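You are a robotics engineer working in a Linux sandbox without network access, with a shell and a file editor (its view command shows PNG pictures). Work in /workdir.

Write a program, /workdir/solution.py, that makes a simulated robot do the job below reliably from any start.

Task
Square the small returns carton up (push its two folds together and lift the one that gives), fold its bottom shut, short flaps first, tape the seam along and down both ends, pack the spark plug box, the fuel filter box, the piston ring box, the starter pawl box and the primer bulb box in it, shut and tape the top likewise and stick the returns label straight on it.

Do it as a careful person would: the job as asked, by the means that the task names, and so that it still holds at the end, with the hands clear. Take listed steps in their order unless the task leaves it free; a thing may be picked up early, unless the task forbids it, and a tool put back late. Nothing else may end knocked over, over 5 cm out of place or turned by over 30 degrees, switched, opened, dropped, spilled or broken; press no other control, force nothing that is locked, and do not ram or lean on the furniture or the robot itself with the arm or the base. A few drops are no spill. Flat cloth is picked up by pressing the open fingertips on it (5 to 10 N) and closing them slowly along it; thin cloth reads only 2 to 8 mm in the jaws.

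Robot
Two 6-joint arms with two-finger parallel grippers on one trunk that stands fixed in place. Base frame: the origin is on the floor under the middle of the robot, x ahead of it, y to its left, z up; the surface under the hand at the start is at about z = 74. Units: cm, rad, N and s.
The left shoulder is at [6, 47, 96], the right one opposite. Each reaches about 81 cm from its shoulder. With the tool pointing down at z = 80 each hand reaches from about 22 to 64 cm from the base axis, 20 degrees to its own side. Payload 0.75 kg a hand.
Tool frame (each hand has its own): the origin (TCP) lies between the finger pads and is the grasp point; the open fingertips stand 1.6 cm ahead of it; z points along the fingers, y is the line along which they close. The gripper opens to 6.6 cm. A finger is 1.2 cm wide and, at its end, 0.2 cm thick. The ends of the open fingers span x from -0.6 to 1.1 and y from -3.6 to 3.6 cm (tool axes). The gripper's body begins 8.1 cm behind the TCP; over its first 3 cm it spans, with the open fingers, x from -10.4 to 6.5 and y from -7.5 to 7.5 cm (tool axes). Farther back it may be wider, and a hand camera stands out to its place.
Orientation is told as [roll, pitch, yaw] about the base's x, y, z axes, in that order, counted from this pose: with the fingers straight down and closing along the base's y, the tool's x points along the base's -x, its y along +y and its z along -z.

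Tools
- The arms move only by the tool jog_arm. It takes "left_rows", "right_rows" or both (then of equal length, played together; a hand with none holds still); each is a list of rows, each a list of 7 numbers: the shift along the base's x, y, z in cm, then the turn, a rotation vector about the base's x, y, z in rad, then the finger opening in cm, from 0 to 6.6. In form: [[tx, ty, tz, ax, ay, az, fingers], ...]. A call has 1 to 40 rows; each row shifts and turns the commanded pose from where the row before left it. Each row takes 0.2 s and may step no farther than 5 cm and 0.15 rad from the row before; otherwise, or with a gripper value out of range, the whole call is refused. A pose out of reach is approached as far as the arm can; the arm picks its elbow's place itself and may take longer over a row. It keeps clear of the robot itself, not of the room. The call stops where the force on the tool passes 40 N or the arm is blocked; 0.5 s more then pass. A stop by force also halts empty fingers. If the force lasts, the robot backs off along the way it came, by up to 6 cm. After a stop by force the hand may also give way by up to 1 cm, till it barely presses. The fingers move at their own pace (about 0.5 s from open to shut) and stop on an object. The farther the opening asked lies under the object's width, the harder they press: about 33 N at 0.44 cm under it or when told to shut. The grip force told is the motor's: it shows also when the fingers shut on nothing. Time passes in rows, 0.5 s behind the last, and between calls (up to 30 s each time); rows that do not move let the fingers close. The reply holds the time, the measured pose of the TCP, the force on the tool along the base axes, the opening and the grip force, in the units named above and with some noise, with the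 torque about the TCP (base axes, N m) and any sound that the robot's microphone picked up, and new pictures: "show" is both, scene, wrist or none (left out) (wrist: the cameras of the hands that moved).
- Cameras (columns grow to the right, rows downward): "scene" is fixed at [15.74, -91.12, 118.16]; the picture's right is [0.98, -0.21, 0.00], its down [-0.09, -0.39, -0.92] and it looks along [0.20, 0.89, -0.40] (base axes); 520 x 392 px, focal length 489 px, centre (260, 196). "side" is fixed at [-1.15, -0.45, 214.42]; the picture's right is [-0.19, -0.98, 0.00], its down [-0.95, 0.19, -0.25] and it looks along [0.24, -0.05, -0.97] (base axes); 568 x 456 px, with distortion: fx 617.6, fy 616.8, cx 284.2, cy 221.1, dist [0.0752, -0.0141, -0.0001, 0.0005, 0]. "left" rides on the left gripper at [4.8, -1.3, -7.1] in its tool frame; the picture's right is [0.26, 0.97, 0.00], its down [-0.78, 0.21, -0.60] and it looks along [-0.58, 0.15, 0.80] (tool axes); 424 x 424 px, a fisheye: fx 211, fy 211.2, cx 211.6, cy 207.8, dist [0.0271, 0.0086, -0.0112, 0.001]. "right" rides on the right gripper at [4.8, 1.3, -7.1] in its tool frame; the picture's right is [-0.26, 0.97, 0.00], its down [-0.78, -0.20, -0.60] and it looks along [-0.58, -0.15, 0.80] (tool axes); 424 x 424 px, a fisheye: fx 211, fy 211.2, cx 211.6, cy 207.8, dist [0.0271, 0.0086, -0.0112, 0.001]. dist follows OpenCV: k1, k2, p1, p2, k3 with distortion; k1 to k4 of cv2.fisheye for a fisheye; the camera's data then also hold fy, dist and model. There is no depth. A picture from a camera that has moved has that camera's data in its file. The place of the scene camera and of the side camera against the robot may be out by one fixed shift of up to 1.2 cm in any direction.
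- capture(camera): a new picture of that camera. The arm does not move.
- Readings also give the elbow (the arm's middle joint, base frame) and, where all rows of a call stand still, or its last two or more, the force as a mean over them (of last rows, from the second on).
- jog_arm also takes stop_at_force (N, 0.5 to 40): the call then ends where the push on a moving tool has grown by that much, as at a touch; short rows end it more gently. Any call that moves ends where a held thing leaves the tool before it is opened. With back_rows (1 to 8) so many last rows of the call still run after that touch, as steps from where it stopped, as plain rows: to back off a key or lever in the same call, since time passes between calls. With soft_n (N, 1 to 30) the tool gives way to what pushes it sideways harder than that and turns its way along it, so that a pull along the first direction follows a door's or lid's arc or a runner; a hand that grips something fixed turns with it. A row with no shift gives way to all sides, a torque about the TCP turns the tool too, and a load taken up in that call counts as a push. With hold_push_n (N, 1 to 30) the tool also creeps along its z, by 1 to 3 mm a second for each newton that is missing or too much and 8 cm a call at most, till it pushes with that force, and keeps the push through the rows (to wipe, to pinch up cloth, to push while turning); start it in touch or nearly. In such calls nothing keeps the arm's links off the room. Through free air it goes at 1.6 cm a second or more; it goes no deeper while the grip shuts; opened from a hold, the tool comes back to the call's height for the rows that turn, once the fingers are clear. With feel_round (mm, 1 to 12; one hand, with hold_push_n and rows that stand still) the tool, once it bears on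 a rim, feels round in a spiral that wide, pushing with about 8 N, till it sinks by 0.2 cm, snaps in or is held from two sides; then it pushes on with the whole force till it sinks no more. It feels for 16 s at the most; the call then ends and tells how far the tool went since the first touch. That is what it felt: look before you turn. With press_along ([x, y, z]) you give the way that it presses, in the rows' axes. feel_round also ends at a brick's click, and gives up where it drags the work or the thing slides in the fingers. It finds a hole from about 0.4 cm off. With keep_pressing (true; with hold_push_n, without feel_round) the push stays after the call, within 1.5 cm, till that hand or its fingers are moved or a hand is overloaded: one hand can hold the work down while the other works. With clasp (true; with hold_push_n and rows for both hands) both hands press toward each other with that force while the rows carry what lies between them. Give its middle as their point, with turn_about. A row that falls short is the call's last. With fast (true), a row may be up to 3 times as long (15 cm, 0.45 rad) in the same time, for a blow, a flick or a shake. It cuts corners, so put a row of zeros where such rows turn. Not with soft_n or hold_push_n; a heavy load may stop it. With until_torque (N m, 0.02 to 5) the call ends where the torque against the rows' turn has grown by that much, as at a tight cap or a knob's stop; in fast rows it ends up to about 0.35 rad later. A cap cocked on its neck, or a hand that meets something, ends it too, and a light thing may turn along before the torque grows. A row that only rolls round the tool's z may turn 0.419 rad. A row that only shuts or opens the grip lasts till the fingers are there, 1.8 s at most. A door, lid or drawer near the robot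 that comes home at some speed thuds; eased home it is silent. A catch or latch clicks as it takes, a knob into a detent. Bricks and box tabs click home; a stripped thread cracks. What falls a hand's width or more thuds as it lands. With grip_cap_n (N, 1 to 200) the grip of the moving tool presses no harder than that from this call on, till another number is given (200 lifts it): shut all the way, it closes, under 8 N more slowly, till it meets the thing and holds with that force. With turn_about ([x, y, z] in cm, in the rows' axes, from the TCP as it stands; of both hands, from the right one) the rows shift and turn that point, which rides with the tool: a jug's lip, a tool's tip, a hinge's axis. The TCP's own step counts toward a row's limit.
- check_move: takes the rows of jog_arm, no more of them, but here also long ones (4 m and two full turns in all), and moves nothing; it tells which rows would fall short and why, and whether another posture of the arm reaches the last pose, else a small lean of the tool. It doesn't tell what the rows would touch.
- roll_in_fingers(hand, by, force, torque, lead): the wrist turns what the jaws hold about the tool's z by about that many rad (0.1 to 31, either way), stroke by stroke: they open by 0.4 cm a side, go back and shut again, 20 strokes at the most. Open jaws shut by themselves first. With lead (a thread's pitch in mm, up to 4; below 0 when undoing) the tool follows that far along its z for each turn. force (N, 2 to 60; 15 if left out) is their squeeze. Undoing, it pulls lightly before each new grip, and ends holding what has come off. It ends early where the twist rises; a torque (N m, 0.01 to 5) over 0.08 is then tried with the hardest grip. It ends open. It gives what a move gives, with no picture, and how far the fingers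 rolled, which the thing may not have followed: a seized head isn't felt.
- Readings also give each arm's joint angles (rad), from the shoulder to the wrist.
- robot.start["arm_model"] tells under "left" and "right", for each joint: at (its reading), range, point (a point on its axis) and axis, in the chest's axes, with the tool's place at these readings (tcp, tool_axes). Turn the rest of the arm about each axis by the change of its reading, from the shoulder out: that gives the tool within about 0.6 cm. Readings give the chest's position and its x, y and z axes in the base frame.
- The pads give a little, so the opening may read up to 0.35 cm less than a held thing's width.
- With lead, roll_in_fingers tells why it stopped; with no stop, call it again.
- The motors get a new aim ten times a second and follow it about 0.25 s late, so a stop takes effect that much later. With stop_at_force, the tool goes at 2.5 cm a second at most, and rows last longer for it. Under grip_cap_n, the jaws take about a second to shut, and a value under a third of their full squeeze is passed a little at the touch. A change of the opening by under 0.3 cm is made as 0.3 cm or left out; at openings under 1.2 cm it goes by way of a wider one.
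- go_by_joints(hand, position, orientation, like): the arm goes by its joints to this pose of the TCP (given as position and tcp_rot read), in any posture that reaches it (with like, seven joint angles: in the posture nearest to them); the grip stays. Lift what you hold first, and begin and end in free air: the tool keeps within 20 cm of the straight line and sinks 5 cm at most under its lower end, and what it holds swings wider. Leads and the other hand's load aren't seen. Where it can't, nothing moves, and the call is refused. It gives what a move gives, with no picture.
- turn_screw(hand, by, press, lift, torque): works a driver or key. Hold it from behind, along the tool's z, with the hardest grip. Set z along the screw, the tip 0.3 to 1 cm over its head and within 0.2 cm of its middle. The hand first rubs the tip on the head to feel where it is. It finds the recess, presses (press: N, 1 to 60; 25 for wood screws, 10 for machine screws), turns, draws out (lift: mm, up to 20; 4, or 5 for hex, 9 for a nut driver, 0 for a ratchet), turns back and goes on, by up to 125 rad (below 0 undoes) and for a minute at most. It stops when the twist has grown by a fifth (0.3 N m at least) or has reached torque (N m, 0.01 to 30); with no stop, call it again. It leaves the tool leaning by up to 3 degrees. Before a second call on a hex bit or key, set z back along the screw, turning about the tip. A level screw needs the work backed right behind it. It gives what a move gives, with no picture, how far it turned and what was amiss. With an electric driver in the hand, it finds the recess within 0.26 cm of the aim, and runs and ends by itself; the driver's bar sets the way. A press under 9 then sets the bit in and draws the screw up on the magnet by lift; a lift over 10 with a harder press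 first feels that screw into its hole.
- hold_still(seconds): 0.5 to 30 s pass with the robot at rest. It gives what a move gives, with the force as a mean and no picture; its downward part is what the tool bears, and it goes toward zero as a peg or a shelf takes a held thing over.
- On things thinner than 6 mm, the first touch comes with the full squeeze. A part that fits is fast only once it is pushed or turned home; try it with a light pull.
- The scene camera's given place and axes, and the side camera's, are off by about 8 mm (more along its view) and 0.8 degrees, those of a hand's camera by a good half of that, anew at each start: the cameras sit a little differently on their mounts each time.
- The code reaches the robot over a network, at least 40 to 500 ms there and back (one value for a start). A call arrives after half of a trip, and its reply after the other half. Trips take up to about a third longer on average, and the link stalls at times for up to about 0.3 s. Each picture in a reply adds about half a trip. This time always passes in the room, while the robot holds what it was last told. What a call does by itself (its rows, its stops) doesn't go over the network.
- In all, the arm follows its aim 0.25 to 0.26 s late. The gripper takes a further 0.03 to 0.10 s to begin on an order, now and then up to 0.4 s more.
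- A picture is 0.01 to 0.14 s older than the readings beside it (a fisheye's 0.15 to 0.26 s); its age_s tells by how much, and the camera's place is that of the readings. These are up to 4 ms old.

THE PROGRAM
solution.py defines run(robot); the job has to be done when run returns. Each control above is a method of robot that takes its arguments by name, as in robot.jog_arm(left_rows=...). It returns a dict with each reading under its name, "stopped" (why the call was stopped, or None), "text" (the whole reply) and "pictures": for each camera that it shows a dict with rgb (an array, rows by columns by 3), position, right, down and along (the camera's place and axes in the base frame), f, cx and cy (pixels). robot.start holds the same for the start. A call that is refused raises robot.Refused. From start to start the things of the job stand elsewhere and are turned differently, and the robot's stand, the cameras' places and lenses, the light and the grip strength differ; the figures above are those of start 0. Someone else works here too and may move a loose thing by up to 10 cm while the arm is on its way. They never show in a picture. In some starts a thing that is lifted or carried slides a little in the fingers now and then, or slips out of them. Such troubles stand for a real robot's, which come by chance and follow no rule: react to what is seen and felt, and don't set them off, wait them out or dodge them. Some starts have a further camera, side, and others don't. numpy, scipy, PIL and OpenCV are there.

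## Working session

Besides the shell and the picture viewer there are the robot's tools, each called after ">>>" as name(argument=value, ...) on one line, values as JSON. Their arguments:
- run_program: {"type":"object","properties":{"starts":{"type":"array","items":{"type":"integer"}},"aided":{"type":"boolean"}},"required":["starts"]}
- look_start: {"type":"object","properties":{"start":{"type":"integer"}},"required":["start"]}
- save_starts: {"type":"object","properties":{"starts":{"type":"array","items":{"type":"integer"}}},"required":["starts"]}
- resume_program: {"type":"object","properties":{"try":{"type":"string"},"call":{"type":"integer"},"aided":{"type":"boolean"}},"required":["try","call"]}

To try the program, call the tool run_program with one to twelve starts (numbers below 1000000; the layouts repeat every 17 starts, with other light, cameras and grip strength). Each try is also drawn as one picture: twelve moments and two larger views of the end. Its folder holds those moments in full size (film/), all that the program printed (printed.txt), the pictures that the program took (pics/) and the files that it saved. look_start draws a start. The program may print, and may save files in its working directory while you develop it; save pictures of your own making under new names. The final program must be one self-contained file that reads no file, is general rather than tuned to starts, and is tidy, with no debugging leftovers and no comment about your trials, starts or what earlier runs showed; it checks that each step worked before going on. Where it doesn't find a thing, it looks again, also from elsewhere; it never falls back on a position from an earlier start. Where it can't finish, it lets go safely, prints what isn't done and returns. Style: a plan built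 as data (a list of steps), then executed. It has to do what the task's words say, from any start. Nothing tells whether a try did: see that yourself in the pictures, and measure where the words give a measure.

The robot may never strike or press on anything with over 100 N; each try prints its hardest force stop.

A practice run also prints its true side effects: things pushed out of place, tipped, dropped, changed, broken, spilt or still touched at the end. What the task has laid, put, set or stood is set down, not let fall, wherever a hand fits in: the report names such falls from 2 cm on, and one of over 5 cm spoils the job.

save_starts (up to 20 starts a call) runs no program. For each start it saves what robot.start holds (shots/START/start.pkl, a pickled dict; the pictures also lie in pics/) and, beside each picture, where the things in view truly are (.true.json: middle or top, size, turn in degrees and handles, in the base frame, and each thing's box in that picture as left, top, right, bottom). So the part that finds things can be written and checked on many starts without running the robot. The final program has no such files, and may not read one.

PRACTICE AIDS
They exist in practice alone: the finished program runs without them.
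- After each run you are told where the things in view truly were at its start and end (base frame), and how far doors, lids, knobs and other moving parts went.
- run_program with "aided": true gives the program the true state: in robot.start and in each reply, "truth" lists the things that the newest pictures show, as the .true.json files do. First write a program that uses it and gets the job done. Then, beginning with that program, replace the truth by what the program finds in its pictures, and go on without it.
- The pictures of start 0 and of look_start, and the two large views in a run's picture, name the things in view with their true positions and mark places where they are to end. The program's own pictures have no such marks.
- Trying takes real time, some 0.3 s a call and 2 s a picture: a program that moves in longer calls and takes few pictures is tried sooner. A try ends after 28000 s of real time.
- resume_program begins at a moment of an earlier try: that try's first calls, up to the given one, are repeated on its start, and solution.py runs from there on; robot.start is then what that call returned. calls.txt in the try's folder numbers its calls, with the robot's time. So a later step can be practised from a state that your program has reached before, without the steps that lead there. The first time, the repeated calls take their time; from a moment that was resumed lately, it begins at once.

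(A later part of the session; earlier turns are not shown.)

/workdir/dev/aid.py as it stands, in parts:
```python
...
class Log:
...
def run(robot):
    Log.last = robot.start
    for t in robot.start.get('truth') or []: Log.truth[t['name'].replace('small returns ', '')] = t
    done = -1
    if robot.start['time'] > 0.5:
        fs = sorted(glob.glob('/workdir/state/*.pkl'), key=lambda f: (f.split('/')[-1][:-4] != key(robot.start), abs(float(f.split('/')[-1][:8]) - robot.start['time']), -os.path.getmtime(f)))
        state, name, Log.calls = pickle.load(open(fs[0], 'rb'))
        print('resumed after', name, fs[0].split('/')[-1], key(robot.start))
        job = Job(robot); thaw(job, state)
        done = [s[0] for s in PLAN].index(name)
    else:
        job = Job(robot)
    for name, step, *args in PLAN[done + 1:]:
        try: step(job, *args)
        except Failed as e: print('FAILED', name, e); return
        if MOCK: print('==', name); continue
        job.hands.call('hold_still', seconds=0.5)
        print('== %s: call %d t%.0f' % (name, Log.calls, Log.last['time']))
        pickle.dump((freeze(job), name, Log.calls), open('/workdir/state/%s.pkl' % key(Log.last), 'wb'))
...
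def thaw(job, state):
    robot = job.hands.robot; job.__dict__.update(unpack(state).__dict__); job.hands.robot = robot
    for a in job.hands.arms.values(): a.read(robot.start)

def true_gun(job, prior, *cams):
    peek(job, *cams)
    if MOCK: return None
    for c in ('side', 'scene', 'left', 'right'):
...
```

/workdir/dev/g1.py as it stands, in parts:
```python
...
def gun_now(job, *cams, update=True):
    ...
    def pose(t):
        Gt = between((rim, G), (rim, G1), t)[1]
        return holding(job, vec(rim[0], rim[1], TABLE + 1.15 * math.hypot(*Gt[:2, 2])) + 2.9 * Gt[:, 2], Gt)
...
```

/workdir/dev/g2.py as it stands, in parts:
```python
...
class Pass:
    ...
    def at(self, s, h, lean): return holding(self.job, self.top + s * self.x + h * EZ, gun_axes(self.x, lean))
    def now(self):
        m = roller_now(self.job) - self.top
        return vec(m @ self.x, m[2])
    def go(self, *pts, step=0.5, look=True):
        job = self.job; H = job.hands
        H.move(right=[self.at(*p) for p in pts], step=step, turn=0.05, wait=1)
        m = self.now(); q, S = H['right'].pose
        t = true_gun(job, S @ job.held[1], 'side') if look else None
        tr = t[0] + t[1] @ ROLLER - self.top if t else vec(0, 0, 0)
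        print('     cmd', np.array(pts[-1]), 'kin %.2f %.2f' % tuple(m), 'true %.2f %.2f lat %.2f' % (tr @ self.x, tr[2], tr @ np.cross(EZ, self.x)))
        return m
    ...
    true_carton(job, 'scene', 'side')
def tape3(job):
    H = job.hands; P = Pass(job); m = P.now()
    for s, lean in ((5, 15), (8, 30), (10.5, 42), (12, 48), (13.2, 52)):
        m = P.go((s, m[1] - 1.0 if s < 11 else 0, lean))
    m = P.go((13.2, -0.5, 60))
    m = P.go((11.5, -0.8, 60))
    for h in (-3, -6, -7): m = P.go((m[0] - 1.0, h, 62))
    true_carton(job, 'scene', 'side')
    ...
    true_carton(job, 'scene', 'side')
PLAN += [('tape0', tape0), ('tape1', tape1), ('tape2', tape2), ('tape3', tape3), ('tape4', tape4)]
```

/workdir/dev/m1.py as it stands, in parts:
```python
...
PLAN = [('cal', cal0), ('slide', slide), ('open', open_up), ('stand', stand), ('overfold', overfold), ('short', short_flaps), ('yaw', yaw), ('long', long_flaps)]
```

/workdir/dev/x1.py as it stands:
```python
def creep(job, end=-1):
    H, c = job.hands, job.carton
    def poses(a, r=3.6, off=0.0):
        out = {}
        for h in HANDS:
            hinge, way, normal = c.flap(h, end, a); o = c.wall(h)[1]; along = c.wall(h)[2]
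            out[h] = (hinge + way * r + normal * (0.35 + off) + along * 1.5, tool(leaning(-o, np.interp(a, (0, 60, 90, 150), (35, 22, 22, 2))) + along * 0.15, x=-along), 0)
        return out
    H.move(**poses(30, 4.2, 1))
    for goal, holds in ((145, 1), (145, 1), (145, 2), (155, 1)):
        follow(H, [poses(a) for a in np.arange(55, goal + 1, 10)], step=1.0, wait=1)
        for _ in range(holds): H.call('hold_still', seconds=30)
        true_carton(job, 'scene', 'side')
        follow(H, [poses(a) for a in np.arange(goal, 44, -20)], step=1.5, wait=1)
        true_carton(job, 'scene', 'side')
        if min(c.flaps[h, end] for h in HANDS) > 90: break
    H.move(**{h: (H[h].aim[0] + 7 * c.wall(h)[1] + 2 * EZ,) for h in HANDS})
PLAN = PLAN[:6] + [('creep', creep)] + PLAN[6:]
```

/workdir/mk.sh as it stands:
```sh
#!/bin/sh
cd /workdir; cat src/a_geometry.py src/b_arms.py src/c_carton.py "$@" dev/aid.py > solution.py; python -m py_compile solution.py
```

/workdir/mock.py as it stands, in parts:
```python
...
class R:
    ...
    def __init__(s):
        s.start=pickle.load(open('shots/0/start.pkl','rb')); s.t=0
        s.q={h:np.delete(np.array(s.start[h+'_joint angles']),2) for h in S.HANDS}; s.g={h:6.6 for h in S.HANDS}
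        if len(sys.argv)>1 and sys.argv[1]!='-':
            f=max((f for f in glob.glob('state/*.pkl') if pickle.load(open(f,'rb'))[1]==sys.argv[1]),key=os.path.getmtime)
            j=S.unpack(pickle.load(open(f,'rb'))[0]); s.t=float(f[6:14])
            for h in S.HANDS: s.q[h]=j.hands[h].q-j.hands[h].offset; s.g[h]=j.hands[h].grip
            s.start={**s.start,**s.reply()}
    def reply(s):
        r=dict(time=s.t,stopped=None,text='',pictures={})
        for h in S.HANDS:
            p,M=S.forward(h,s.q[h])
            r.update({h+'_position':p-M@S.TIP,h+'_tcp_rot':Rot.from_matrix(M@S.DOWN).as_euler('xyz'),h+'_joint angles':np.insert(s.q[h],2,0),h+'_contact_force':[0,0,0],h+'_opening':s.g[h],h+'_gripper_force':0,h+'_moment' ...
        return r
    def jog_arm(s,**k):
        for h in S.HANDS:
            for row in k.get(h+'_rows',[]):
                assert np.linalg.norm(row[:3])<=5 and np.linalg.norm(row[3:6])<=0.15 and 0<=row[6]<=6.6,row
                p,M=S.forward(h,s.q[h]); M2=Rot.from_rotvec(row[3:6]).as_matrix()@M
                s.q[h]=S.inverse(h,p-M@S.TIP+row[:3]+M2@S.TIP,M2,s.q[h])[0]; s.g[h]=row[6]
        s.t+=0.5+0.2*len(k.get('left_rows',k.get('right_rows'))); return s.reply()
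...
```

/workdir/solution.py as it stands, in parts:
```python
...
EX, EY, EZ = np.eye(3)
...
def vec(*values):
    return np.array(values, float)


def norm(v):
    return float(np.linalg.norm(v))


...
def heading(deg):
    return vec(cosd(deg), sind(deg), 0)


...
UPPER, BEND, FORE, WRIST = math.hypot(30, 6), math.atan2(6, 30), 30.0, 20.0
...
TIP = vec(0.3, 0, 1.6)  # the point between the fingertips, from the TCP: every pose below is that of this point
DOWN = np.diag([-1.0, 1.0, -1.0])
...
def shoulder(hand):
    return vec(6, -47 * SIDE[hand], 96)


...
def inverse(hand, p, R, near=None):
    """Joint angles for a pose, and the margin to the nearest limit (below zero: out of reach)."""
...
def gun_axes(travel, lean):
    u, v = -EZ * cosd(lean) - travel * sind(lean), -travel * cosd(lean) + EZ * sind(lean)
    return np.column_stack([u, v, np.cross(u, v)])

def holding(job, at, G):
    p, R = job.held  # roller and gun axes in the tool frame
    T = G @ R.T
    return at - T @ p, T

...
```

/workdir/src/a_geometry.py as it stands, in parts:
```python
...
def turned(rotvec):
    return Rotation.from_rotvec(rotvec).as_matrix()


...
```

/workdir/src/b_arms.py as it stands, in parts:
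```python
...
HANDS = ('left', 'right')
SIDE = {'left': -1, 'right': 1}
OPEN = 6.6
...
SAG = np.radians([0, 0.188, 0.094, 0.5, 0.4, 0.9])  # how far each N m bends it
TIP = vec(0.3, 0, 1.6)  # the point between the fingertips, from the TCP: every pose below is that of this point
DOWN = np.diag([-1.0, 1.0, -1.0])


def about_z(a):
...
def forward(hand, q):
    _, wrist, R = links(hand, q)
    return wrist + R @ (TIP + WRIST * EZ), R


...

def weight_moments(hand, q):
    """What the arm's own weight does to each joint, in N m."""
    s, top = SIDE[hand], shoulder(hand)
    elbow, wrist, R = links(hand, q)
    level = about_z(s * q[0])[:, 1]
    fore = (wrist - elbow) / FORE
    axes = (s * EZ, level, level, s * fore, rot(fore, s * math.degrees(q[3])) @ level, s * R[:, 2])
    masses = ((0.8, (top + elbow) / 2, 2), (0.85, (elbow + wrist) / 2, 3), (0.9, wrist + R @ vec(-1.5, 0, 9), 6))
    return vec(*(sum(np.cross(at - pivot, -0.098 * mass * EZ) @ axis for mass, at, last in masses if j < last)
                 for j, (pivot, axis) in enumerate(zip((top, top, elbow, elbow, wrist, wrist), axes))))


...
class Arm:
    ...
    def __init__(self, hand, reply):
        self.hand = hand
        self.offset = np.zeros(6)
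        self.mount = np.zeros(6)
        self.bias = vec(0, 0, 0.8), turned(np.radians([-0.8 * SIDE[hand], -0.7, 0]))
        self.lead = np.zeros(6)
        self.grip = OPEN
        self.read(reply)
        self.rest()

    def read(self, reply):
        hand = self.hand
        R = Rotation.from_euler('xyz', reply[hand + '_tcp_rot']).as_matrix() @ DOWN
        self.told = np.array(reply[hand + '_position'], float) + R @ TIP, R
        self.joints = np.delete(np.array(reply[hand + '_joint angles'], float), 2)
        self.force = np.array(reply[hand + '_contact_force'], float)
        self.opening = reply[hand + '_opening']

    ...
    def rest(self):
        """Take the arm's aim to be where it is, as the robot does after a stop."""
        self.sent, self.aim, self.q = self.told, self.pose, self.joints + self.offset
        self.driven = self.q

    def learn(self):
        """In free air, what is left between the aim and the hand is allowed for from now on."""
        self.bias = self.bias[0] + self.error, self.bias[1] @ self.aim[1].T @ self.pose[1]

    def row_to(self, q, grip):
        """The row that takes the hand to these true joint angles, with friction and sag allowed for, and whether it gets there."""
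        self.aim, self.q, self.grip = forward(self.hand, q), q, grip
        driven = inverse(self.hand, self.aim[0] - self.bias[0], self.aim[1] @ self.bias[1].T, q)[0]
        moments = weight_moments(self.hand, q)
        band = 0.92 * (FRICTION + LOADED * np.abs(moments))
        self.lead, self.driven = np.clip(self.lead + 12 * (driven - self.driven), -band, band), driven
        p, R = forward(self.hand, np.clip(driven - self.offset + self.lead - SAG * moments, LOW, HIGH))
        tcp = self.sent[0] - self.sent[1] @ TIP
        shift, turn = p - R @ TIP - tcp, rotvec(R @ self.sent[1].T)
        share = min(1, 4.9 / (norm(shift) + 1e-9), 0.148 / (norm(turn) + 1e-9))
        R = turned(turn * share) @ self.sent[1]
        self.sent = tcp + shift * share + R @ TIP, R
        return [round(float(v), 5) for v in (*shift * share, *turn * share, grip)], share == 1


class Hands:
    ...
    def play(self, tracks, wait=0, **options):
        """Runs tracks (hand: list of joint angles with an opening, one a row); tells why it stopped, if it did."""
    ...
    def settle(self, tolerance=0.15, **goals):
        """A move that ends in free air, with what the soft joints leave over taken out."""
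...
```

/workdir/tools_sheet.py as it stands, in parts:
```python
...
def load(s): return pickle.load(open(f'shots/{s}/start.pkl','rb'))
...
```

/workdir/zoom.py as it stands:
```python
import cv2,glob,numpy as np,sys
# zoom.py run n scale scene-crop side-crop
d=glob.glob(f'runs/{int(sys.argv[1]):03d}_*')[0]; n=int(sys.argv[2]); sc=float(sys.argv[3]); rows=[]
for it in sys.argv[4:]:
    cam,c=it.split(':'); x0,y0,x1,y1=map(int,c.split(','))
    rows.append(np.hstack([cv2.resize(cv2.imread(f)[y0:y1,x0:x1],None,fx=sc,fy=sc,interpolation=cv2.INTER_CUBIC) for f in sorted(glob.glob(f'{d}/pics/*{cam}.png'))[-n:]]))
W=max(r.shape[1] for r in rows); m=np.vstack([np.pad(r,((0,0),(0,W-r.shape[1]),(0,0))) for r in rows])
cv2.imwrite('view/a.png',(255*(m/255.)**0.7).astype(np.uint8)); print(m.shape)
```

```bash
cd /workdir && cat > t15.py <<'EOF'
import solution as S, numpy as np
from solution import *
np.set_printoptions(precision=2)
class J: pass
job=J(); job.held=(vec(-22.5,-3.4,-2.7),DOWN.copy())
for az,cx,cy in ((150,39,-3.3),(135,39,-3),(120,39,-3)):
  for ztop in (92,84.6):
    x=heading(az); top=vec(cx,cy,ztop); print('az',az,'ztop',ztop)
    for s,h,lean in ((-12.5,-6,-50),(-12.5,1,-42),(-10,1,-30),(-4,1,0),(5,1,15),(10.5,1,42),(12.5,0,60),(12.5,-6,62),(12.5,-6,25)):
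        p,R=holding(job,top+s*x+h*EZ,gun_axes(x,lean)); q,m=inverse('right',p,R)
        w=p-R@(TIP+WRIST*EZ)
        print('  ',s,h,lean,p.round(0),'wrist',w.round(0),'%.0f'%norm(w-shoulder('right')),q,'m %.2f'%m)
EOF
python t15.py
```

```text
az 150 ztop 92
   -12.5 -6 -50 [ 68. -17.  98.] wrist [ 57. -36.  98.] 52 [0.22 0.82 1.26 1.99 0.93 1.8 ] m 0.39
   -12.5 1 -42 [ 66. -16. 107.] wrist [ 55. -35. 107.] 52 [0.25 0.63 1.26 1.87 0.85 1.87] m 0.58
   -10 1 -30 [ 61. -13. 111.] wrist [ 50. -32. 111.] 49 [0.33 0.46 1.45 1.93 0.78 1.61] m 0.75
   -4 1 0 [ 47.  -5. 116.] wrist [ 36. -23. 115.] 43 [0.67 0.13 1.77 2.26 0.5  0.82] m 0.79
   5 1 15 [ 34.   3. 116.] wrist [ 23. -16. 115.] 40 [ 1.07  0.04  1.88 -3.08  0.35 -0.32] m -0.03
   10.5 1 42 [ 20.  11. 112.] wrist [ 10.  -8. 112.] 42 [ 1.47  0.19  1.81 -2.31  0.6  -1.47] m 0.74
   12.5 0 60 [ 14.  14. 106.] wrist [  4.  -5. 106.] 44 [ 1.63  0.38  1.73 -2.24  0.77 -1.78] m 0.81
   12.5 -6 62 [ 14.  14. 100.] wrist [ 3. -4. 99.] 43 [ 1.64  0.52  1.77 -2.35  0.89 -1.65] m 0.69
   12.5 -6 25 [ 24.   9. 108.] wrist [ 13. -10. 108.] 39 [ 1.38  0.22  1.93 -2.59  0.66 -0.89] m 0.46
az 150 ztop 84.6
   -12.5 -6 -50 [ 68. -17.  90.] wrist [ 57. -36.  90.] 53 [0.22 0.97 1.24 2.07 0.99 1.66] m 0.24
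   -12.5 1 -42 [ 66. -16. 100.] wrist [ 55. -35. 100.] 51 [0.25 0.74 1.33 2.   0.91 1.66] m 0.47
   -10 1 -30 [ 61. -13. 103.] wrist [ 50. -32. 103.] 47 [0.33 0.56 1.54 2.1  0.86 1.37] m 0.65
   -4 1 0 [ 47.  -5. 108.] wrist [ 36. -23. 108.] 40 [0.67 0.23 1.9  2.5  0.67 0.53] m 0.55
   5 1 15 [ 34.   3. 108.] wrist [ 23. -16. 108.] 37 [ 1.07  0.16  2.01 -3.1   0.59 -0.29] m -0.05
   10.5 1 42 [ 20.  11. 105.] wrist [ 10.  -8. 104.] 40 [ 1.47  0.32  1.9  -2.5   0.76 -1.23] m 0.55
   12.5 0 60 [14. 14. 99.] wrist [ 4. -5. 99.] 42 [ 1.63  0.53  1.78 -2.37  0.91 -1.59] m 0.68
   12.5 -6 62 [14. 14. 92.] wrist [ 3. -4. 92.] 43 [ 1.64  0.69  1.77 -2.43  1.02 -1.51] m 0.52
   12.5 -6 25 [ 24.   9. 100.] wrist [ 13. -10. 100.] 38 [ 1.38  0.38  2.   -2.7   0.85 -0.74] m 0.35
az 135 ztop 92
   -12.5 -6 -50 [ 63. -24.  98.] wrist [ 48. -39.  98.] 43 [0.19 0.56 1.77 2.37 0.92 1.41] m 0.65
   -12.5 1 -42 [ 62. -22. 107.] wrist [ 47. -37. 107.] 43 [0.23 0.35 1.75 2.25 0.74 1.48] m 0.80
   -10 1 -30 [ 58. -18. 111.] wrist [ 43. -33. 111.] 42 [0.36 0.22 1.82 2.35 0.62 1.21] m 0.70
   -4 1 0 [ 46.  -6. 116.] wrist [ 31. -22. 115.] 40 [ 0.8   0.05  1.88 -3.11  0.36 -0.03] m -0.06
   5 1 15 [ 36.   4. 116.] wrist [ 20. -11. 115.] 43 [ 1.19  0.14  1.75 -2.21  0.51 -1.13] m 0.84
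   10.5 1 42 [ 25.  15. 112.] wrist [  9.  -0. 112.] 49 [ 1.5   0.44  1.43 -1.9   0.76 -1.86] m 0.77
   12.5 0 60 [ 19.  20. 106.] wrist [  4.   5. 106.] 53 [ 1.6   0.68  1.22 -1.86  0.86 -2.18] m 0.53
   12.5 -6 62 [ 19.  21. 100.] wrist [ 4.  5. 99.] 52 [ 1.61  0.79  1.25 -1.97  0.92 -2.05] m 0.42
   12.5 -6 25 [ 28.  12. 108.] wrist [ 12.  -3. 108.] 46 [ 1.43  0.41  1.62 -2.11  0.77 -1.31] m 0.80
az 135 ztop 84.6
   -12.5 -6 -50 [ 63. -24.  90.] wrist [ 48. -39.  90.] 43 [0.19 0.74 1.75 2.44 1.04 1.28] m 0.47
   -12.5 1 -42 [ 62. -22. 100.] wrist [ 47. -37. 100.] 42 [0.23 0.49 1.81 2.39 0.88 1.27] m 0.66
   -10 1 -30 [ 58. -18. 103.] wrist [ 43. -33. 103.] 40 [0.36 0.35 1.91 2.52 0.79 0.99] m 0.53
   -4 1 0 [ 46.  -6. 108.] wrist [ 31. -22. 108.] 37 [ 0.8   0.16  2.01 -3.12  0.6  -0.02] m -0.07
   5 1 15 [ 36.   4. 108.] wrist [ 20. -11. 108.] 40 [ 1.19  0.25  1.88 -2.46  0.67 -0.83] m 0.59
   10.5 1 42 [ 25.  15. 105.] wrist [  9.  -0. 104.] 48 [ 1.5   0.54  1.53 -2.08  0.84 -1.61] m 0.67
   12.5 0 60 [19. 20. 99.] wrist [ 4.  5. 99.] 52 [ 1.6   0.79  1.28 -1.99  0.92 -1.98] m 0.42
   12.5 -6 62 [19. 21. 92.] wrist [ 4.  5. 92.] 52 [ 1.61  0.93  1.25 -2.06  0.98 -1.89] m 0.28
   12.5 -6 25 [ 28.  12. 100.] wrist [ 12.  -3. 100.] 45 [ 1.43  0.54  1.69 -2.26  0.89 -1.09] m 0.67
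az 120 ztop 92
   -12.5 -6 -50 [ 57. -29.  98.] wrist [ 38. -40.  98.] 33 [0.22 0.35 2.18 2.77 0.99 1.08] m 0.28
   -12.5 1 -42 [ 56. -28. 107.] wrist [ 38. -38. 107.] 35 [0.27 0.09 2.12 2.73 0.69 1.06] m 0.32
   -10 1 -30 [ 53. -23. 111.] wrist [ 35. -33. 111.] 35 [0.45 0.   2.11 2.99 0.55 0.65] m 0.06
   -4 1 0 [ 45.  -8. 116.] wrist [ 26. -19. 115.] 40 [ 0.95  0.02  1.91 -2.24  0.55 -0.82] m 0.81
   5 1 15 [ 38.   5. 116.] wrist [ 19.  -6. 115.] 47 [ 1.27  0.28  1.56 -1.85  0.78 -1.45] m 0.93
   10.5 1 42 [ 30.  18. 112.] wrist [ 11.   7. 112.] 57 [ 1.48  0.74  0.91 -1.63  0.95 -2.21] m 0.32
   12.5 0 60 [ 26.  25. 106.] wrist [  8.  14. 106.] 61 [ 1.54  1.11  0.4  -1.53  1.02 -2.69] m -0.14
   12.5 -6 62 [ 26.  25. 100.] wrist [ 7. 14. 99.] 61 [ 1.55  1.22  0.4  -1.6   1.03 -2.6 ] m -0.11
   12.5 -6 25 [ 32.  15. 108.] wrist [ 13.   4. 108.] 53 [ 1.43  0.64  1.23 -1.8   0.94 -1.63] m 0.57
az 120 ztop 84.6
   -12.5 -6 -50 [ 57. -29.  90.] wrist [ 38. -40.  90.] 34 [0.22 0.58 2.16 2.81 1.19 1.  ] m 0.24
   -12.5 1 -42 [ 56. -28. 100.] wrist [ 38. -38. 100.] 33 [0.27 0.28 2.19 2.82 0.92 0.93] m 0.23
   -10 1 -30 [ 53. -23. 103.] wrist [ 35. -33. 103.] 33 [0.45 0.16 2.2  3.03 0.8  0.6 ] m 0.02
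   -4 1 0 [ 45.  -8. 108.] wrist [ 26. -19. 108.] 37 [ 0.95  0.14  2.04 -2.47  0.72 -0.53] m 0.58
   5 1 15 [ 38.   5. 108.] wrist [ 19.  -6. 108.] 45 [ 1.27  0.37  1.68 -2.04  0.86 -1.17] m 0.84
   10.5 1 42 [ 30.  18. 105.] wrist [ 11.   7. 104.] 55 [ 1.48  0.8   1.05 -1.76  0.98 -1.97] m 0.41
   12.5 0 60 [26. 25. 99.] wrist [ 8. 14. 99.] 61 [ 1.54  1.23  0.4  -1.61  1.02 -2.55] m -0.06
   12.5 -6 62 [26. 25. 92.] wrist [ 7. 14. 92.] 61 [ 1.55  1.34  0.4  -1.67  1.03 -2.46] m -0.13
   12.5 -6 25 [ 32.  15. 100.] wrist [ 13.   4. 100.] 52 [ 1.43  0.74  1.31 -1.92  0.99 -1.42] m 0.47
```

```bash
cd /workdir && python - <<'EOF'
s=open('src/b_arms.py').read()
s=s.replace('''def weight_moments(hand, q):
    """What the arm's own weight does to each joint, in N m."""''','''def weight_moments(hand, q, load):
    """What the arm's own weight and its load (kg, and where in the hand) do to each joint, in N m."""''')
s=s.replace('''    masses = ((0.8, (top + elbow) / 2, 2), (0.85, (elbow + wrist) / 2, 3), (0.9, wrist + R @ vec(-1.5, 0, 9), 6))
''','''    masses = ((0.8, (top + elbow) / 2, 2), (0.85, (elbow + wrist) / 2, 3), (0.9, wrist + R @ vec(-1.5, 0, 9), 6),
              (load[0], wrist + R @ (TIP + WRIST * EZ + load[1]), 6))
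''')
s=s.replace('''        self.bias = vec(0, 0, 0.8), turned(np.radians([-0.8 * SIDE[hand], -0.7, 0]))
        self.lead = np.zeros(6)
        self.grip = OPEN
        self.read(reply)
        self.rest()
''','''        self.bias = np.zeros(6)
        self.lead = np.zeros(6)
        self.load = EMPTY
        self.grip = OPEN
        self.read(reply)
        self.rest()
        self.sent = forward(hand, self.joints - SAG * weight_moments(hand, self.joints, EMPTY))
''')
s=s.replace('''        self.sent, self.aim, self.q = self.told, self.pose, self.joints + self.offset
        self.driven = self.q
''','''        self.sent, self.aim, self.q = self.told, self.pose, self.joints + self.offset
        self.driven = self.q - self.bias
''')
s=s.replace('''        self.bias = self.bias[0] + self.error, self.bias[1] @ self.aim[1].T @ self.pose[1]
''','''        self.bias = self.bias + np.clip(self.joints + self.offset - self.q, -0.03, 0.03)
''')
s=s.replace('''        driven = inverse(self.hand, self.aim[0] - self.bias[0], self.aim[1] @ self.bias[1].T, q)[0]
        moments = weight_moments(self.hand, q)
''','''        driven, moments = q - self.bias, weight_moments(self.hand, q, self.load)
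''')
s=s.replace('''DOWN = np.diag([-1.0, 1.0, -1.0])
''','''DOWN = np.diag([-1.0, 1.0, -1.0])
EMPTY = 0.0, np.zeros(3)
''')
open('src/b_arms.py','w').write(s)
s=open('dev/aid.py').read()
s=s.replace('''    for a in job.hands.arms.values(): a.read(robot.start)
''','''    for a in job.hands.arms.values():
        a.read(robot.start)
        if isinstance(a.bias, tuple):
            a.sent = a.sent[0] + a.bias[0], a.sent[1] @ a.bias[1]; a.bias = np.zeros(6); a.load = EMPTY; a.driven = a.q
''')
open('dev/aid.py','w').write(s)

s=open('dev/g2.py').read()
s=s.replace('''def tape3(job):
    H = job.hands; P = Pass(job); m = P.now()
''','''def carry(hand, wrist, point, at, q):
    """Joint angles with these three of the wrist that bring a point of the hand to a place."""
    return vec(*least_squares(lambda a: (lambda p, R: p + R @ point - at)(*forward(hand, vec(*a, *wrist))), q[:3]).x, *wrist)
def flip(job):
    H = job.hands; P = Pass(job); A = H['right']; m = P.now()
    P.go((m[0], 3.0, 5), look=False)
    a = A.q; r = A.aim[0] + A.aim[1] @ job.held[0]
    b = inverse('right', *P.at(m[0], 3.0, 28), vec(*a[:3], 0, -0.4, 2.6))[0]
    print(np.round(a, 2).tolist(), np.round(b, 2).tolist())
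    mid = (a + b)[3:] / 2; o = A.offset[4]
    keys = [a[3:], vec(mid[0], o + 0.06, mid[2]), vec(mid[0], o - 0.06, mid[2]), b[3:]]
    for u, v, n in zip(keys, keys[1:], (10, 1, 10)):
        H.play({'right': [(carry('right', u + (v - u) * (i + 1) / n, job.held[0], r, a), 0) for i in range(n)]}, 1)
        print('   joints', np.round(A.joints + A.offset, 2).tolist(), 'want', np.round(A.q, 2).tolist(), P.now()); gun_now(job, 'scene', update=False)
    P.go((m[0] - 1, 2.0, 28)); P.go((m[0] - 1, 0, 28))
def tape3(job):
    H = job.hands; P = Pass(job); m = P.now()
''').replace("((5, 15), (8, 30),","((5, 28), (8, 32),").replace("('tape3', tape3)","('flip', flip), ('tape3', tape3)")
open('dev/g2.py','w').write(s)
EOF
./mk.sh dev/m1.py dev/x1.py dev/g1.py dev/g2.py && python mock.py tape0 | grep -vE 'cmd'
```

```text
resumed after tape0 00355.70_33_0_94_63_-18_105.pkl 00355.70_33_1_92_63_-18_105
#171 r[ 69.6 -18.2  97.8] e[0.1 0.2 0.6] r1 F[0 0 0] o0.00  
#172 r[ 69.2 -18.2  99.3] e[-0.3  0.2  2.1] r2 F[0 0 0] o0.00  
#173 r[ 69.7 -18.5  95.8] e[ 0.2 -0.2 -1.4] r1 F[0 0 0] o0.00  
#174 r[ 69.1 -18.2  99.3] e[-0.3  0.2  2.1] r1 F[0 0 0] o0.00  
#177 r[ 69.1 -18.2  99.3] e[-0.3  0.2  2.1] r1 F[0 0 0] o0.00  
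#178 r[ 69.7 -18.5  95.8] e[ 0.2 -0.2 -1.4] r1 F[0 0 0] o0.00  
#179 r[ 69.1 -18.2  99.3] e[-0.3  0.2  2.1] r1 F[0 0 0] o0.00  
#180 r[ 69.7 -18.5  95.8] e[ 0.2 -0.2 -1.4] r1 F[0 0 0] o0.00  
#181 r[ 67.2 -17.   97.9] e[-0.1  0.1  0.7] r1 F[0 0 0] o0.00  
#183 r[ 67.3 -17.  102.3] e[0.  0.1 1.1] r1 F[0 0 0] o0.00  
#185 r[ 67.3 -17.  103.8] e[-0.   0.1  1.1] r1 F[0 0 0] o0.00  
#187 r[ 65.6 -16.2 106.8] e[-0.2 -0.   0.4] r0 F[0 0 0] o0.00  
#189 r[ 65.7 -16.2 107.9] e[-0.1  0.   1. ] r1 F[0 0 0] o0.00  
#191 r[ 63.1 -14.8 110.2] e[-0.3 -0.   0.2] r0 F[0 0 0] o0.00  
#193 r[ 61.9 -14.1 109.5] e[-0.2 -0.1  0.2] r0 F[0 0 0] o0.00  
#195 r[ 55.5 -10.3 111.6] e[-0.2 -0.1 -0.2] r1 F[0 0 0] o0.00  
#197 r[ 47.3  -5.4 111.9] e[-0.1 -0.1 -0.5] r1 F[0 0 0] o0.00  
#199 r[ 41.4  -1.9 110.6] e[-0.  -0.2 -0.6] r1 F[0 0 0] o0.00  
== tape1
#202 l[33.1  0.1 97.8] e[-0.  -0.1  2.4] r2 F[0 0 0] o6.60  
#204 l[41.9  1.3 94.8] e[ 0.  -0.1  0.3] r1 F[0 0 0] o6.60  
#205 l[41.9  1.4 91.1] e[-0.  -0.1  0.2] r1 F[0 0 0] o6.60  
== tape2
#208 r[ 41.3  -1.7 117.7] e[-0.  0.  0.] r0 F[0 0 0] o0.00  
[0.84, 0.05, 1.82, 2.61, 0.36, 0.44] [1.08, 0.04, 1.87, 0.16, -0.36, 2.52]
#209 r[ 40.    4.6 114.8] e[ 0.3  0.5 -2. ] r2 F[0 0 0] o0.00  
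   joints [0.99, 0.17, 1.59, 1.2, -0.01, 1.67] want [0.98, 0.14, 1.59, 1.38, 0.01, 1.48] [1.1 1.2]
#211 r[ 39.9   4.2 114.7] e[ 0.2  0.2 -2.1] r3 F[0 0 0] o0.00  
   joints [1.03, 0.17, 1.61, 1.5, -0.13, 1.37] want [1.03, 0.14, 1.6, 1.38, -0.11, 1.48] [1.1 1.2]
#213 r[ 33.9   2.6 116.1] e[ 0.3 -0.3 -0.6] r1 F[0 0 0] o0.00  
   joints [1.09, 0.04, 1.88, 0.23, -0.37, 2.46] want [1.08, 0.04, 1.87, 0.16, -0.36, 2.52] [0.7 2.4]
#215 r[ 35.1   2.6 113.4] e[ 0.6  0.2 -2.3] r3 F[0 0 0] o0.00  
#217 r[ 35.    2.5 111.4] e[ 0.6  0.2 -2.3] r3 F[0 0 0] o0.00  
== flip
#219 r[ 30.6   5.  108.2] e[ 0.3  0.2 -2.3] r3 F[0 0 0] o0.00  
#221 r[ 26.7   7.4 104.9] e[ 0.4  0.3 -1.9] r2 F[0 0 0] o0.00  
#223 r[ 21.5  10.4 100.6] e[ 0.4  0.2 -1.7] r2 F[0 0 0] o0.00  
#225 r[ 18.4  12.  110.2] e[ 0.2 -0.   0.1] r1 F[0 0 0] o0.00  
#227 r[ 16.4  13.6 107.3] e[ 0.3  0.4 -1.8] r2 F[0 0 0] o0.00  
#229 r[ 14.4  14.7 104.6] e[ 0.3  0.3 -1.7] r2 F[0 0 0] o0.00  
#231 r[ 16.1  13.3 105.7] e[ 0.5 -0.2 -0.3] r2 F[0 0 0] o0.00  
#233 r[ 17.1  12.9 101. ] e[ 0.6 -0.  -2.2] r3 F[0 0 0] o0.00  
#235 r[18.5 12.  98. ] e[ 0.6 -0.1 -2.2] r3 F[0 0 0] o0.00  
#237 r[20.  11.1 97. ] e[ 0.6 -0.2 -2.2] r3 F[0 0 0] o0.00  
== tape3
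#241 r[ 18.3  12.1 101. ] e[0.3 0.1 0.2] r2 F[0 0 0] o0.00  
#243 r[ 21.3  10.1 102.7] e[ 0.5 -0.2 -0.4] r2 F[0 0 0] o0.00  
#245 r[ 23.8   8.7 103.6] e[ 0.4 -0.3 -0.5] r2 F[0 0 0] o0.00  
#247 r[ 26.3   7.1 104.1] e[ 0.4 -0.3 -0.5] r2 F[0 0 0] o0.00  
#249 r[ 20.5  11.1 101.7] e[ 0.4  0.2 -1.7] r2 F[0 0 0] o0.00  
#251 r[ 20.2  10.8 118.5] e[ 0.1 -0.1  0. ] r1 F[0 0 0] o0.00  
== tape4
```

```bash
cd /workdir && python - <<'EOF'
s=open('mock.py').read()
s=s.replace("            s.start={**s.start,**s.reply()}\n","""            s.start={**s.start,**s.reply()}
        s.c=None
""")
s=s.replace("""    def jog_arm(s,**k):
""","""    def jog_arm(s,**k):
        A=S.Log.hands
        if s.c is None: s.c={h:S.inverse(h,*S.Log.sent0[h],s.q[h])[0] for h in S.HANDS}
""")
s=s.replace("p,M=S.forward(h,s.q[h]); M2=","p,M=S.forward(h,s.c[h]); M2=")
s=s.replace("s.q[h]=S.inverse(h,p-M@S.TIP+row[:3]+M2@S.TIP,M2,s.q[h])[0]; s.g[h]=row[6]",
"""s.c[h]=S.inverse(h,p-M@S.TIP+row[:3]+M2@S.TIP,M2,s.c[h])[0]; s.g[h]=row[6]
                m=S.weight_moments(h,s.q[h],A[h].load); b=0.92*(S.FRICTION+S.LOADED*abs(m)); z=s.c[h]+S.SAG*m; s.q[h]=np.clip(s.q[h],z-b,z+b)""")
open('mock.py','w').write(s)
s=open('dev/aid.py').read()
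s=s.replace("    for name, step, *args in PLAN[done + 1:]:","    Log.hands = job.hands; Log.sent0 = {h: job.hands[h].sent for h in HANDS}\n    for name, step, *args in PLAN[done + 1:]:")
open('dev/aid.py','w').write(s)
s=open('dev/g2.py').read()
s=s.replace("    H = job.hands; P = Pass(job)\n    H.settle(","    H = job.hands; P = Pass(job)\n    A = H['right']; A.load = 0.45, vec(-10, -1.5, -2.5); A.sent = A.sent[0], A.sent[1]; A.bias = -SAG * (weight_moments('right', A.q, A.load) - weight_moments('right', A.q, EMPTY)) * 0\n    H.settle(")
open('dev/g2.py','w').write(s)
EOF
./mk.sh dev/m1.py dev/x1.py dev/g1.py dev/g2.py && python mock.py tape0 | grep -E 'WARN|FAIL|==|joints'
```

```text
== tape1
== tape2
   joints [0.98, 0.14, 1.59, 1.38, 0.01, 1.48] want [0.98, 0.14, 1.59, 1.38, 0.01, 1.48] [0.9 3. ]
   joints [1.02, 0.14, 1.6, 1.38, -0.11, 1.48] want [1.02, 0.14, 1.6, 1.38, -0.11, 1.48] [0.9 3. ]
   joints [1.08, 0.04, 1.87, 0.15, -0.36, 2.53] want [1.08, 0.04, 1.87, 0.15, -0.36, 2.53] [1. 3.]
== flip
== tape3
== tape4
```

>>> resume_program(try="023_start0", call=170, aided=true)

```text
start 0: the program ran to its end; ended at 454 s after 85 calls; force stops 0; side effects: rt carton back bottom is still touched; rt gun is still touched; picture: runs/026_start0/film.png
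truly, at the start (base frame, cm): spark plug box middle [31.5, 33.1, 75.3], turned 164.0 degrees; small returns carton inside top [40.7, 3.6, 82.0], turned -96.0 degrees; fuel filter box middle [41.8, 29.2, 75.7], turned -172.0 degrees; piston ring box middle [31.1, -32.0, 75.0], turned -162.0 degrees; starter pawl box middle [32.7, -45.3, 75.2], turned -3.0 degrees; primer bulb box middle [44.4, -26.8, 75.6], turned -94.0 degrees; returns label middle [57.4, 33.2, 81.5], turned -53.0 degrees; small returns carton left bottom flap middle [37.0, 7.5, 75.0], turned to 0.0 degrees (shut 90.0, open 0.0); small returns carton back bottom flap middle [34.8, -10.9, 75.3], turned to 0.0 degrees (shut 90.0, open 0.0); small returns carton left wall middle [45.4, 6.7, 75.0], turned to 2.0 degrees (shut 90.0, open 0.0); small returns carton right bottom flap middle [34.8, -14.4, 74.6], turned to -0.0 degrees (shut 90.0, open 0.0); small returns carton front bottom flap middle [36.2, 4.0, 74.4], turned to 0.0 degrees (shut 90.0, open 0.0); small returns carton back wall middle [43.6, -11.8, 75.3], turned to 178.0 degrees (shut 90.0, open 0.0); small returns carton right wall middle [43.3, -15.3, 74.6], turned to 2.0 degrees (shut 90.0, open 0.0); small returns carton left top flap middle [53.9, 5.8, 75.0], turned to 0.0 degrees (shut 90.0, open 0.0); label feeder middle [59.5, 34.8, 77.7], turned -53.0 degrees
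truly, at the end (base frame, cm): small returns carton middle [35.0, -9.8, 86.8], turned -30.0 degrees; spark plug box middle [31.5, 33.1, 75.3], turned 164.0 degrees; small returns carton inside top [38.9, -3.2, 91.3], turned -30.0 degrees; fuel filter box middle [41.8, 29.2, 75.7], turned -172.0 degrees; piston ring box middle [31.1, -32.0, 75.0], turned -162.0 degrees; starter pawl box middle [32.7, -45.3, 75.2], turned -3.0 degrees; primer bulb box middle [44.4, -26.8, 75.6], turned -94.0 degrees; returns label middle [57.4, 33.2, 81.5], turned -53.0 degrees; small returns carton back bottom flap middle [41.4, -0.2, 91.9], turned to 89.8 degrees (shut 90.0, open 0.0); small returns carton back wall middle [43.3, 3.1, 86.8], turned to 92.5 degrees (shut 90.0, open 0.0); small returns carton left bottom flap middle [32.7, 0.2, 91.3], turned to 93.4 degrees (shut 90.0, open 0.0); red tape gun middle [22.2, 7.1, 112.7], turned -32.0 degrees; small returns carton right bottom flap middle [45.6, -7.0, 91.5], turned to 89.7 degrees (shut 90.0, open 0.0); small returns carton front bottom flap middle [36.9, -6.5, 92.1], turned to 86.6 degrees (shut 90.0, open 0.0); small returns carton left wall middle [29.5, 2.3, 86.8], turned to 87.5 degrees (shut 90.0, open 0.0); small returns carton right wall middle [48.8, -9.0, 86.8], turned to 87.5 degrees (shut 90.0, open 0.0)
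truly, parts that move: small returns carton left bottom flap turns from 90 (shut) to 0 (open) degrees: 0 at the start, 0 to 93.5 on the way, 93.4 at the end; small returns carton back bottom flap turns from 90 (shut) to 0 (open) degrees: 0 at the start, 0 to 90.3 on the way, 89.8 at the end; small returns carton left wall turns from 90 (shut) to 0 (open) degrees: 2 at the start, 2 to 87.5 on the way, 87.5 at the end; small returns carton right bottom flap turns from 90 (shut) to 0 (open) degrees: -0 at the start, -0 to 90 on the way, 89.7 at the end; small returns carton front bottom flap turns from 90 (shut) to 0 (open) degrees: 0 at the start, 0 to 89.6 on the way, 86.6 at the end; small returns carton back wall turns from 90 (shut) to 0 (open) degrees: 178 at the start, 92.5 to 178 on the way, 92.5 at the end; small returns carton right wall turns from 90 (shut) to 0 (open) degrees: 2 at the start, 2 to 87.5 on the way, 87.5 at the end; small returns carton left top flap turns from 90 (shut) to 0 (open) degrees: 0 at the start, 0 to 0 on the way, -0 at the end
n 0.47 0.93 true 1.08 1.60 lat -0.55
== flip: call 217 t413
#218 r[ 30.    5.1 114.8] e[0.1 0.3 1. ] r2 F[ 0 -3 -1] o2.17  heard: rip
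     cmd [ 5.  -0.1 28. ] kin 5.16 0.85 true 5.81 1.60 lat -0.92
#220 r[ 26.1   7.3 114.2] e[0.1 0.2 1.1] r1 F[-1 -4 -1] o2.17  
     cmd [ 8.  -0.1 32. ] kin 8.05 0.87 true 8.73 1.58 lat -0.67
#222 r[ 20.8  10.6 111.9] e[0.  0.4 0.5] r2 F[ 0 -5 -4] o2.17  heard: snap, rip
     cmd [10.5 -0.1 42. ] kin 11.21 0.04 true 12.15 0.67 lat -0.78
#224 r[ 17.8  12.2 110.5] e[0.  0.3 0.4] r2 F[ 0 -4 -4] o2.17  
     cmd [12  0 48] kin 12.78 -0.07 true 13.76 0.53 lat -0.54
#226 r[ 15.7  13.5 109.4] e[0.  0.4 0.4] r2 F[ 1 -6 -4] o2.17  
     cmd [13.2  0.  52. ] kin 13.95 -0.14 true 14.94 0.46 lat -0.43
#228 r[ 13.7  14.6 106.7] e[-0.   0.4  0.4] r2 F[ 0 -4 -3] o2.17  
     cmd [13.2 -0.5 60. ] kin 13.98 -0.78 true 15.21 -0.31 lat -0.62
#230 r[ 15.2  13.7 106.1] e[0.  0.3 0.2] r2 F[ 0  6 -6] o2.17  
     cmd [11.5 -0.8 60. ] kin 12.10 -1.17 true 13.34 -0.71 lat -0.39
#232 r[ 15.1  13.7 103.4] e[-0.1  0.3  0.2] r2 F[ 1  1 -2] o2.17  
     cmd [11.1 -3.  62. ] kin 11.76 -3.35 true 13.00 -2.87 lat -0.48
#234 r[ 15.4  13.5 100.4] e[-0.   0.3  0.3] r2 F[-1  1 -2] o2.17  
     cmd [10.8 -6.  62. ] kin 11.31 -6.27 true 12.48 -5.76 lat -0.38
#236 r[15.5 13.4 99.5] e[-0.3  0.4  0.4] r3 F[ 0  1 -2] o2.17  
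     cmd [10.3 -7.  62. ] kin 11.28 -7.34 true 12.53 -6.87 lat -0.47
   CARTON#239 [39.1 -3.4 86.8] x az 149.7 el 0.0 z [   0    0 -100] angle 87.4 fb86 ft2 rb90 bb89 lb93 fit 0.05 
== tape3: call 240 t437
#241 r[ 17.7  12.4 102.4] e[-0.1  0.3  0.2] r2 F[ 1  4 -6] o2.17  
     cmd [11.5 -7.4 50. ] kin 12.17 -7.57 true 13.39 -7.14 lat -0.48
#243 r[ 20.4  10.8 104.5] e[-0.2  0.4  0.2] r2 F[ 1  6 -6] o2.17  
     cmd [11.5 -7.6 40. ] kin 12.30 -7.66 true 13.32 -7.10 lat -0.32
#245 r[ 22.    9.6 106.4] e[-1.   0.7  0.8] r3 F[-2  7 -4] o2.17  
     cmd [11.5 -7.7 32. ] kin 13.55 -7.23 true 14.54 -6.66 lat -0.55
#247 r[ 24.4   8.1 108.5] e[-1.3  0.7  1.5] r4 F[-4  8 -1] o2.17  
     cmd [11.5 -7.2 24. ] kin 13.95 -6.07 true 14.99 -5.42 lat -0.29
#249 r[ 19.7  11.3 108. ] e[-0.2  0.5  0.5] r2 F[-1 -4 -4] o2.17  heard: snap
     cmd [16.  -6.1 30. ] kin 16.96 -5.81 true 18.18 -5.22 lat -0.54
#251 r[ 19.7  11.3 118.8] e[-0.1  0.5  0.3] r2 F[ 0  1 -7] o2.17  
     cmd [16  5 30] kin 16.95 5.04 true 18.18 5.58 lat -0.22
   CARTON#254 [39.1 -3.4 86.8] x az 149.7 el 0.0 z [   0    0 -100] angle 87.5 fb86 ft2 rb89 bb89 lb93 fit 0.06 
== tape4: call 255 t454
```

```bash
cd /workdir && head -52 runs/026_start0/printed.txt | cut -c1-200 && python zoom.py 26 2 4 scene:230,80,380,210 side:230,90,380,250
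```

```text
resumed after tape0 00355.70_33_0_94_63_-18_105.pkl 00355.70_33_0_94_63_-18_105
#171 r[ 69.4 -18.4  97.8] e[-0.1 -0.1  0.6] r1 F[-7 -2 -2] o2.17  
#172 r[ 69.3 -18.2  97.3] e[-0.1  0.1  0.1] r0 F[-6  0 -3] o2.17  
#173 r[ 69.4 -18.4  96.9] e[-0.  -0.1 -0.3] r1 F[ 1  1 -2] o2.17  
#174 r[ 69.4 -18.2  97.2] e[-0.1  0.1  0. ] r0 F[-4 -1 -4] o2.17  
   roller [ 51.1 -10.2  85.7] in carton [-13.8   0.2   1.2] w az -121.6 el 1.1 in tool [-22.6  -3.5  -2.8] [-0.6 -0.8 -1.2]
#177 r[ 69.4 -18.2  97.8] e[-0.1  0.1  0.3] r1 F[-8 -1 -3] o2.17  
#178 r[ 69.5 -18.4  97.5] e[-0.  -0.1 -0. ] r0 F[ 0  0 -2] o2.17  
#179 r[ 67.9 -18.   97.6] e[ 0.5 -0.9  0.1] r1 F[11  0 -6] o2.17  
     cmd [-11.5  -6.  -50. ] kin -12.47 -6.10 true -12.53 -6.28 lat 0.30
#181 r[ 67.9 -17.7 101.4] e[ 0.5 -0.6 -0.1] r2 F[ 2 -1 -8] o2.17  
     cmd [-11.5  -2.  -50. ] kin -12.46 -2.51 true -12.62 -2.73 lat 0.10
#183 r[ 67.9 -17.7 102.9] e[ 0.6 -0.6 -0.2] r2 F[ 3 -2 -7] o2.17  
     cmd [-11.5  -0.5 -50. ] kin -12.45 -1.02 true -12.54 -1.27 lat -0.05
#185 r[ 67.6 -17.3 104.5] e[ 0.2 -0.2 -0. ] r0 F[ 0  0 -7] o2.17  
     cmd [-11.5   1.  -50. ] kin -11.76 1.02 true -11.92 0.86 lat 0.21
#187 r[ 63.6 -14.7 110.1] e[ 0.2 -0.  -0.2] r1 F[ 8  2 -5] o2.17  
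     cmd [-10.5   2.  -35. ] kin -10.43 2.07 true -10.65 2.03 lat 0.01
#189 r[ 62.5 -14.4 110.5] e[ 0.4 -0.5  0.8] r1 F[ 8  1 -2] o2.17  
     cmd [-10.5   0.  -30. ] kin -10.68 1.14 true -10.76 1.26 lat -0.10
#191 r[ 55.8 -10.2 113.4] e[ 0.2 -0.1  0.4] r2 F[ 6  2 -3] o2.17  heard: rip
     cmd [ -8.    0.1 -15. ] kin -7.70 0.80 true -7.50 1.22 lat -0.27
#193 r[ 47.4  -5.  115.2] e[0.2 0.1 0.7] r2 F[ 5  3 -1] o2.17  
     cmd [-4.  -0.2  0. ] kin -3.58 0.61 true -3.36 1.17 lat -0.35
#195 r[ 41.5  -1.6 115.4] e[0.2 0.  0.9] r1 F[ 4  3 -1] o2.17  heard: snap
     cmd [ 1.  -0.4  5. ] kin 1.29 0.56 true 1.62 1.25 lat -0.26
   CARTON#197 [39.1 -3.3 86.8] x az 149.7 el -0.0 z [   0    0 -100] angle 87.4 fb89 ft2 rb90 bb90 lb93 fit 0.07 
== tape1: call 198 t390
#199 l[33.   0.1 95.2] e[-0.  -0.1 -0.2] r0 F[ 1  0 -2] o6.60  heard: rip
   CARTON#200 [39.2 -3.2 86.8] x az 149.5 el -0.0 z [   0    0 -100] angle 87.4 fb89 ft2 rb90 bb89 lb93 fit 0.08 
#201 l[42.   1.5 94.6] e[0.1 0.1 0.1] r0 F[-6  4 -1] o6.60  
#202 l[42.   0.9 92.5] e[ 0.  -0.5  1.6] r2 F[ 4 -2 16] o6.60  
   CARTON#204 [39.  -3.5 86.8] x az 149.7 el 0.0 z [   0    0 -100] angle 87.4 fb89 ft2 rb90 bb89 lb93 fit 0.05 
== tape2: call 205 t400
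#206 r[ 41.   -1.1 118.1] e[0.3 0.4 0.3] r1 F[ 1  0 -7] o2.17  
     cmd [1.5 3.  5. ] kin 1.76 3.29 true 0.00 0.00 lat 0.00
[0.84, 0.04, 1.82, 2.5, 0.37, 0.55] [1.08, 0.03, 1.87, 0.08, -0.33, 2.6]
#207 r[ 39.1   4.5 117. ] e[0.3 0.2 0. ] r1 F[ 1  0 -5] o2.17  
   joints [0.99, 0.14, 1.58, 1.29, 0.01, 1.59] want [1.0, 0.13, 1.6, 1.29, 0.01, 1.57] [1.8 3. ]
   roller [37.4 -1.8 95.6] in carton [ 2.3  0.6 -8.7] w az -123.7 el 10.0 in tool [-21.9  -3.8  -2.7] [-1.  -1.1 -0.9]
#209 r[ 39.    4.3 116.9] e[ 0.3  0.3 -0.2] r1 F[ 4  5 -5] o2.17  
   joints [1.03, 0.14, 1.6, 1.3, -0.11, 1.58] want [1.04, 0.13, 1.62, 1.29, -0.11, 1.57] [1.9 2.8]
   roller [37.3 -1.8 95.4] in carton [ 2.4  0.6 -8.6] w az -127.9 el 9.0 in tool [-21.9  -3.8  -2.8] [-0.8 -1.1 -0.8]
#211 r[ 33.2   3.3 116.9] e[0.3 0.3 0. ] r1 F[ 3  6 -4] o2.17  
   joints [1.07, 0.04, 1.85, 0.02, -0.33, 2.67] want [1.08, 0.03, 1.87, 0.08, -0.33, 2.6] [1.8 2.9]
   roller [37.2 -1.9 95.6] in carton [ 2.4  0.4 -8.8] w az -118.5 el 1.0 in tool [-21.7  -3.8  -2.9] [ 0.9 -1.3 -0.6]
#213 r[ 33.9   2.8 116. ] e[0.1 0.3 0.2] r2 F[-1  0 -2] o2.17  
     cmd [ 0.5  2.  28. ] kin 0.94 2.00 true 1.57 2.68 lat -0.35
#215 r[ 34.    2.7 114.8] e[0.2 0.1 1. ] r1 F[0 0 3] o2.17  
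     cmd [ 0.5  0.  28. ] kin 0.47 0.93 true 1.08 1.60 lat -0.55
== flip: call 217 t413
#218 r[ 30.    5.1 114.8] e[0.1 0.3 1. ] r2 F[ 0 -3 -1] o2.17  heard: rip
(1160, 1200, 3)
```

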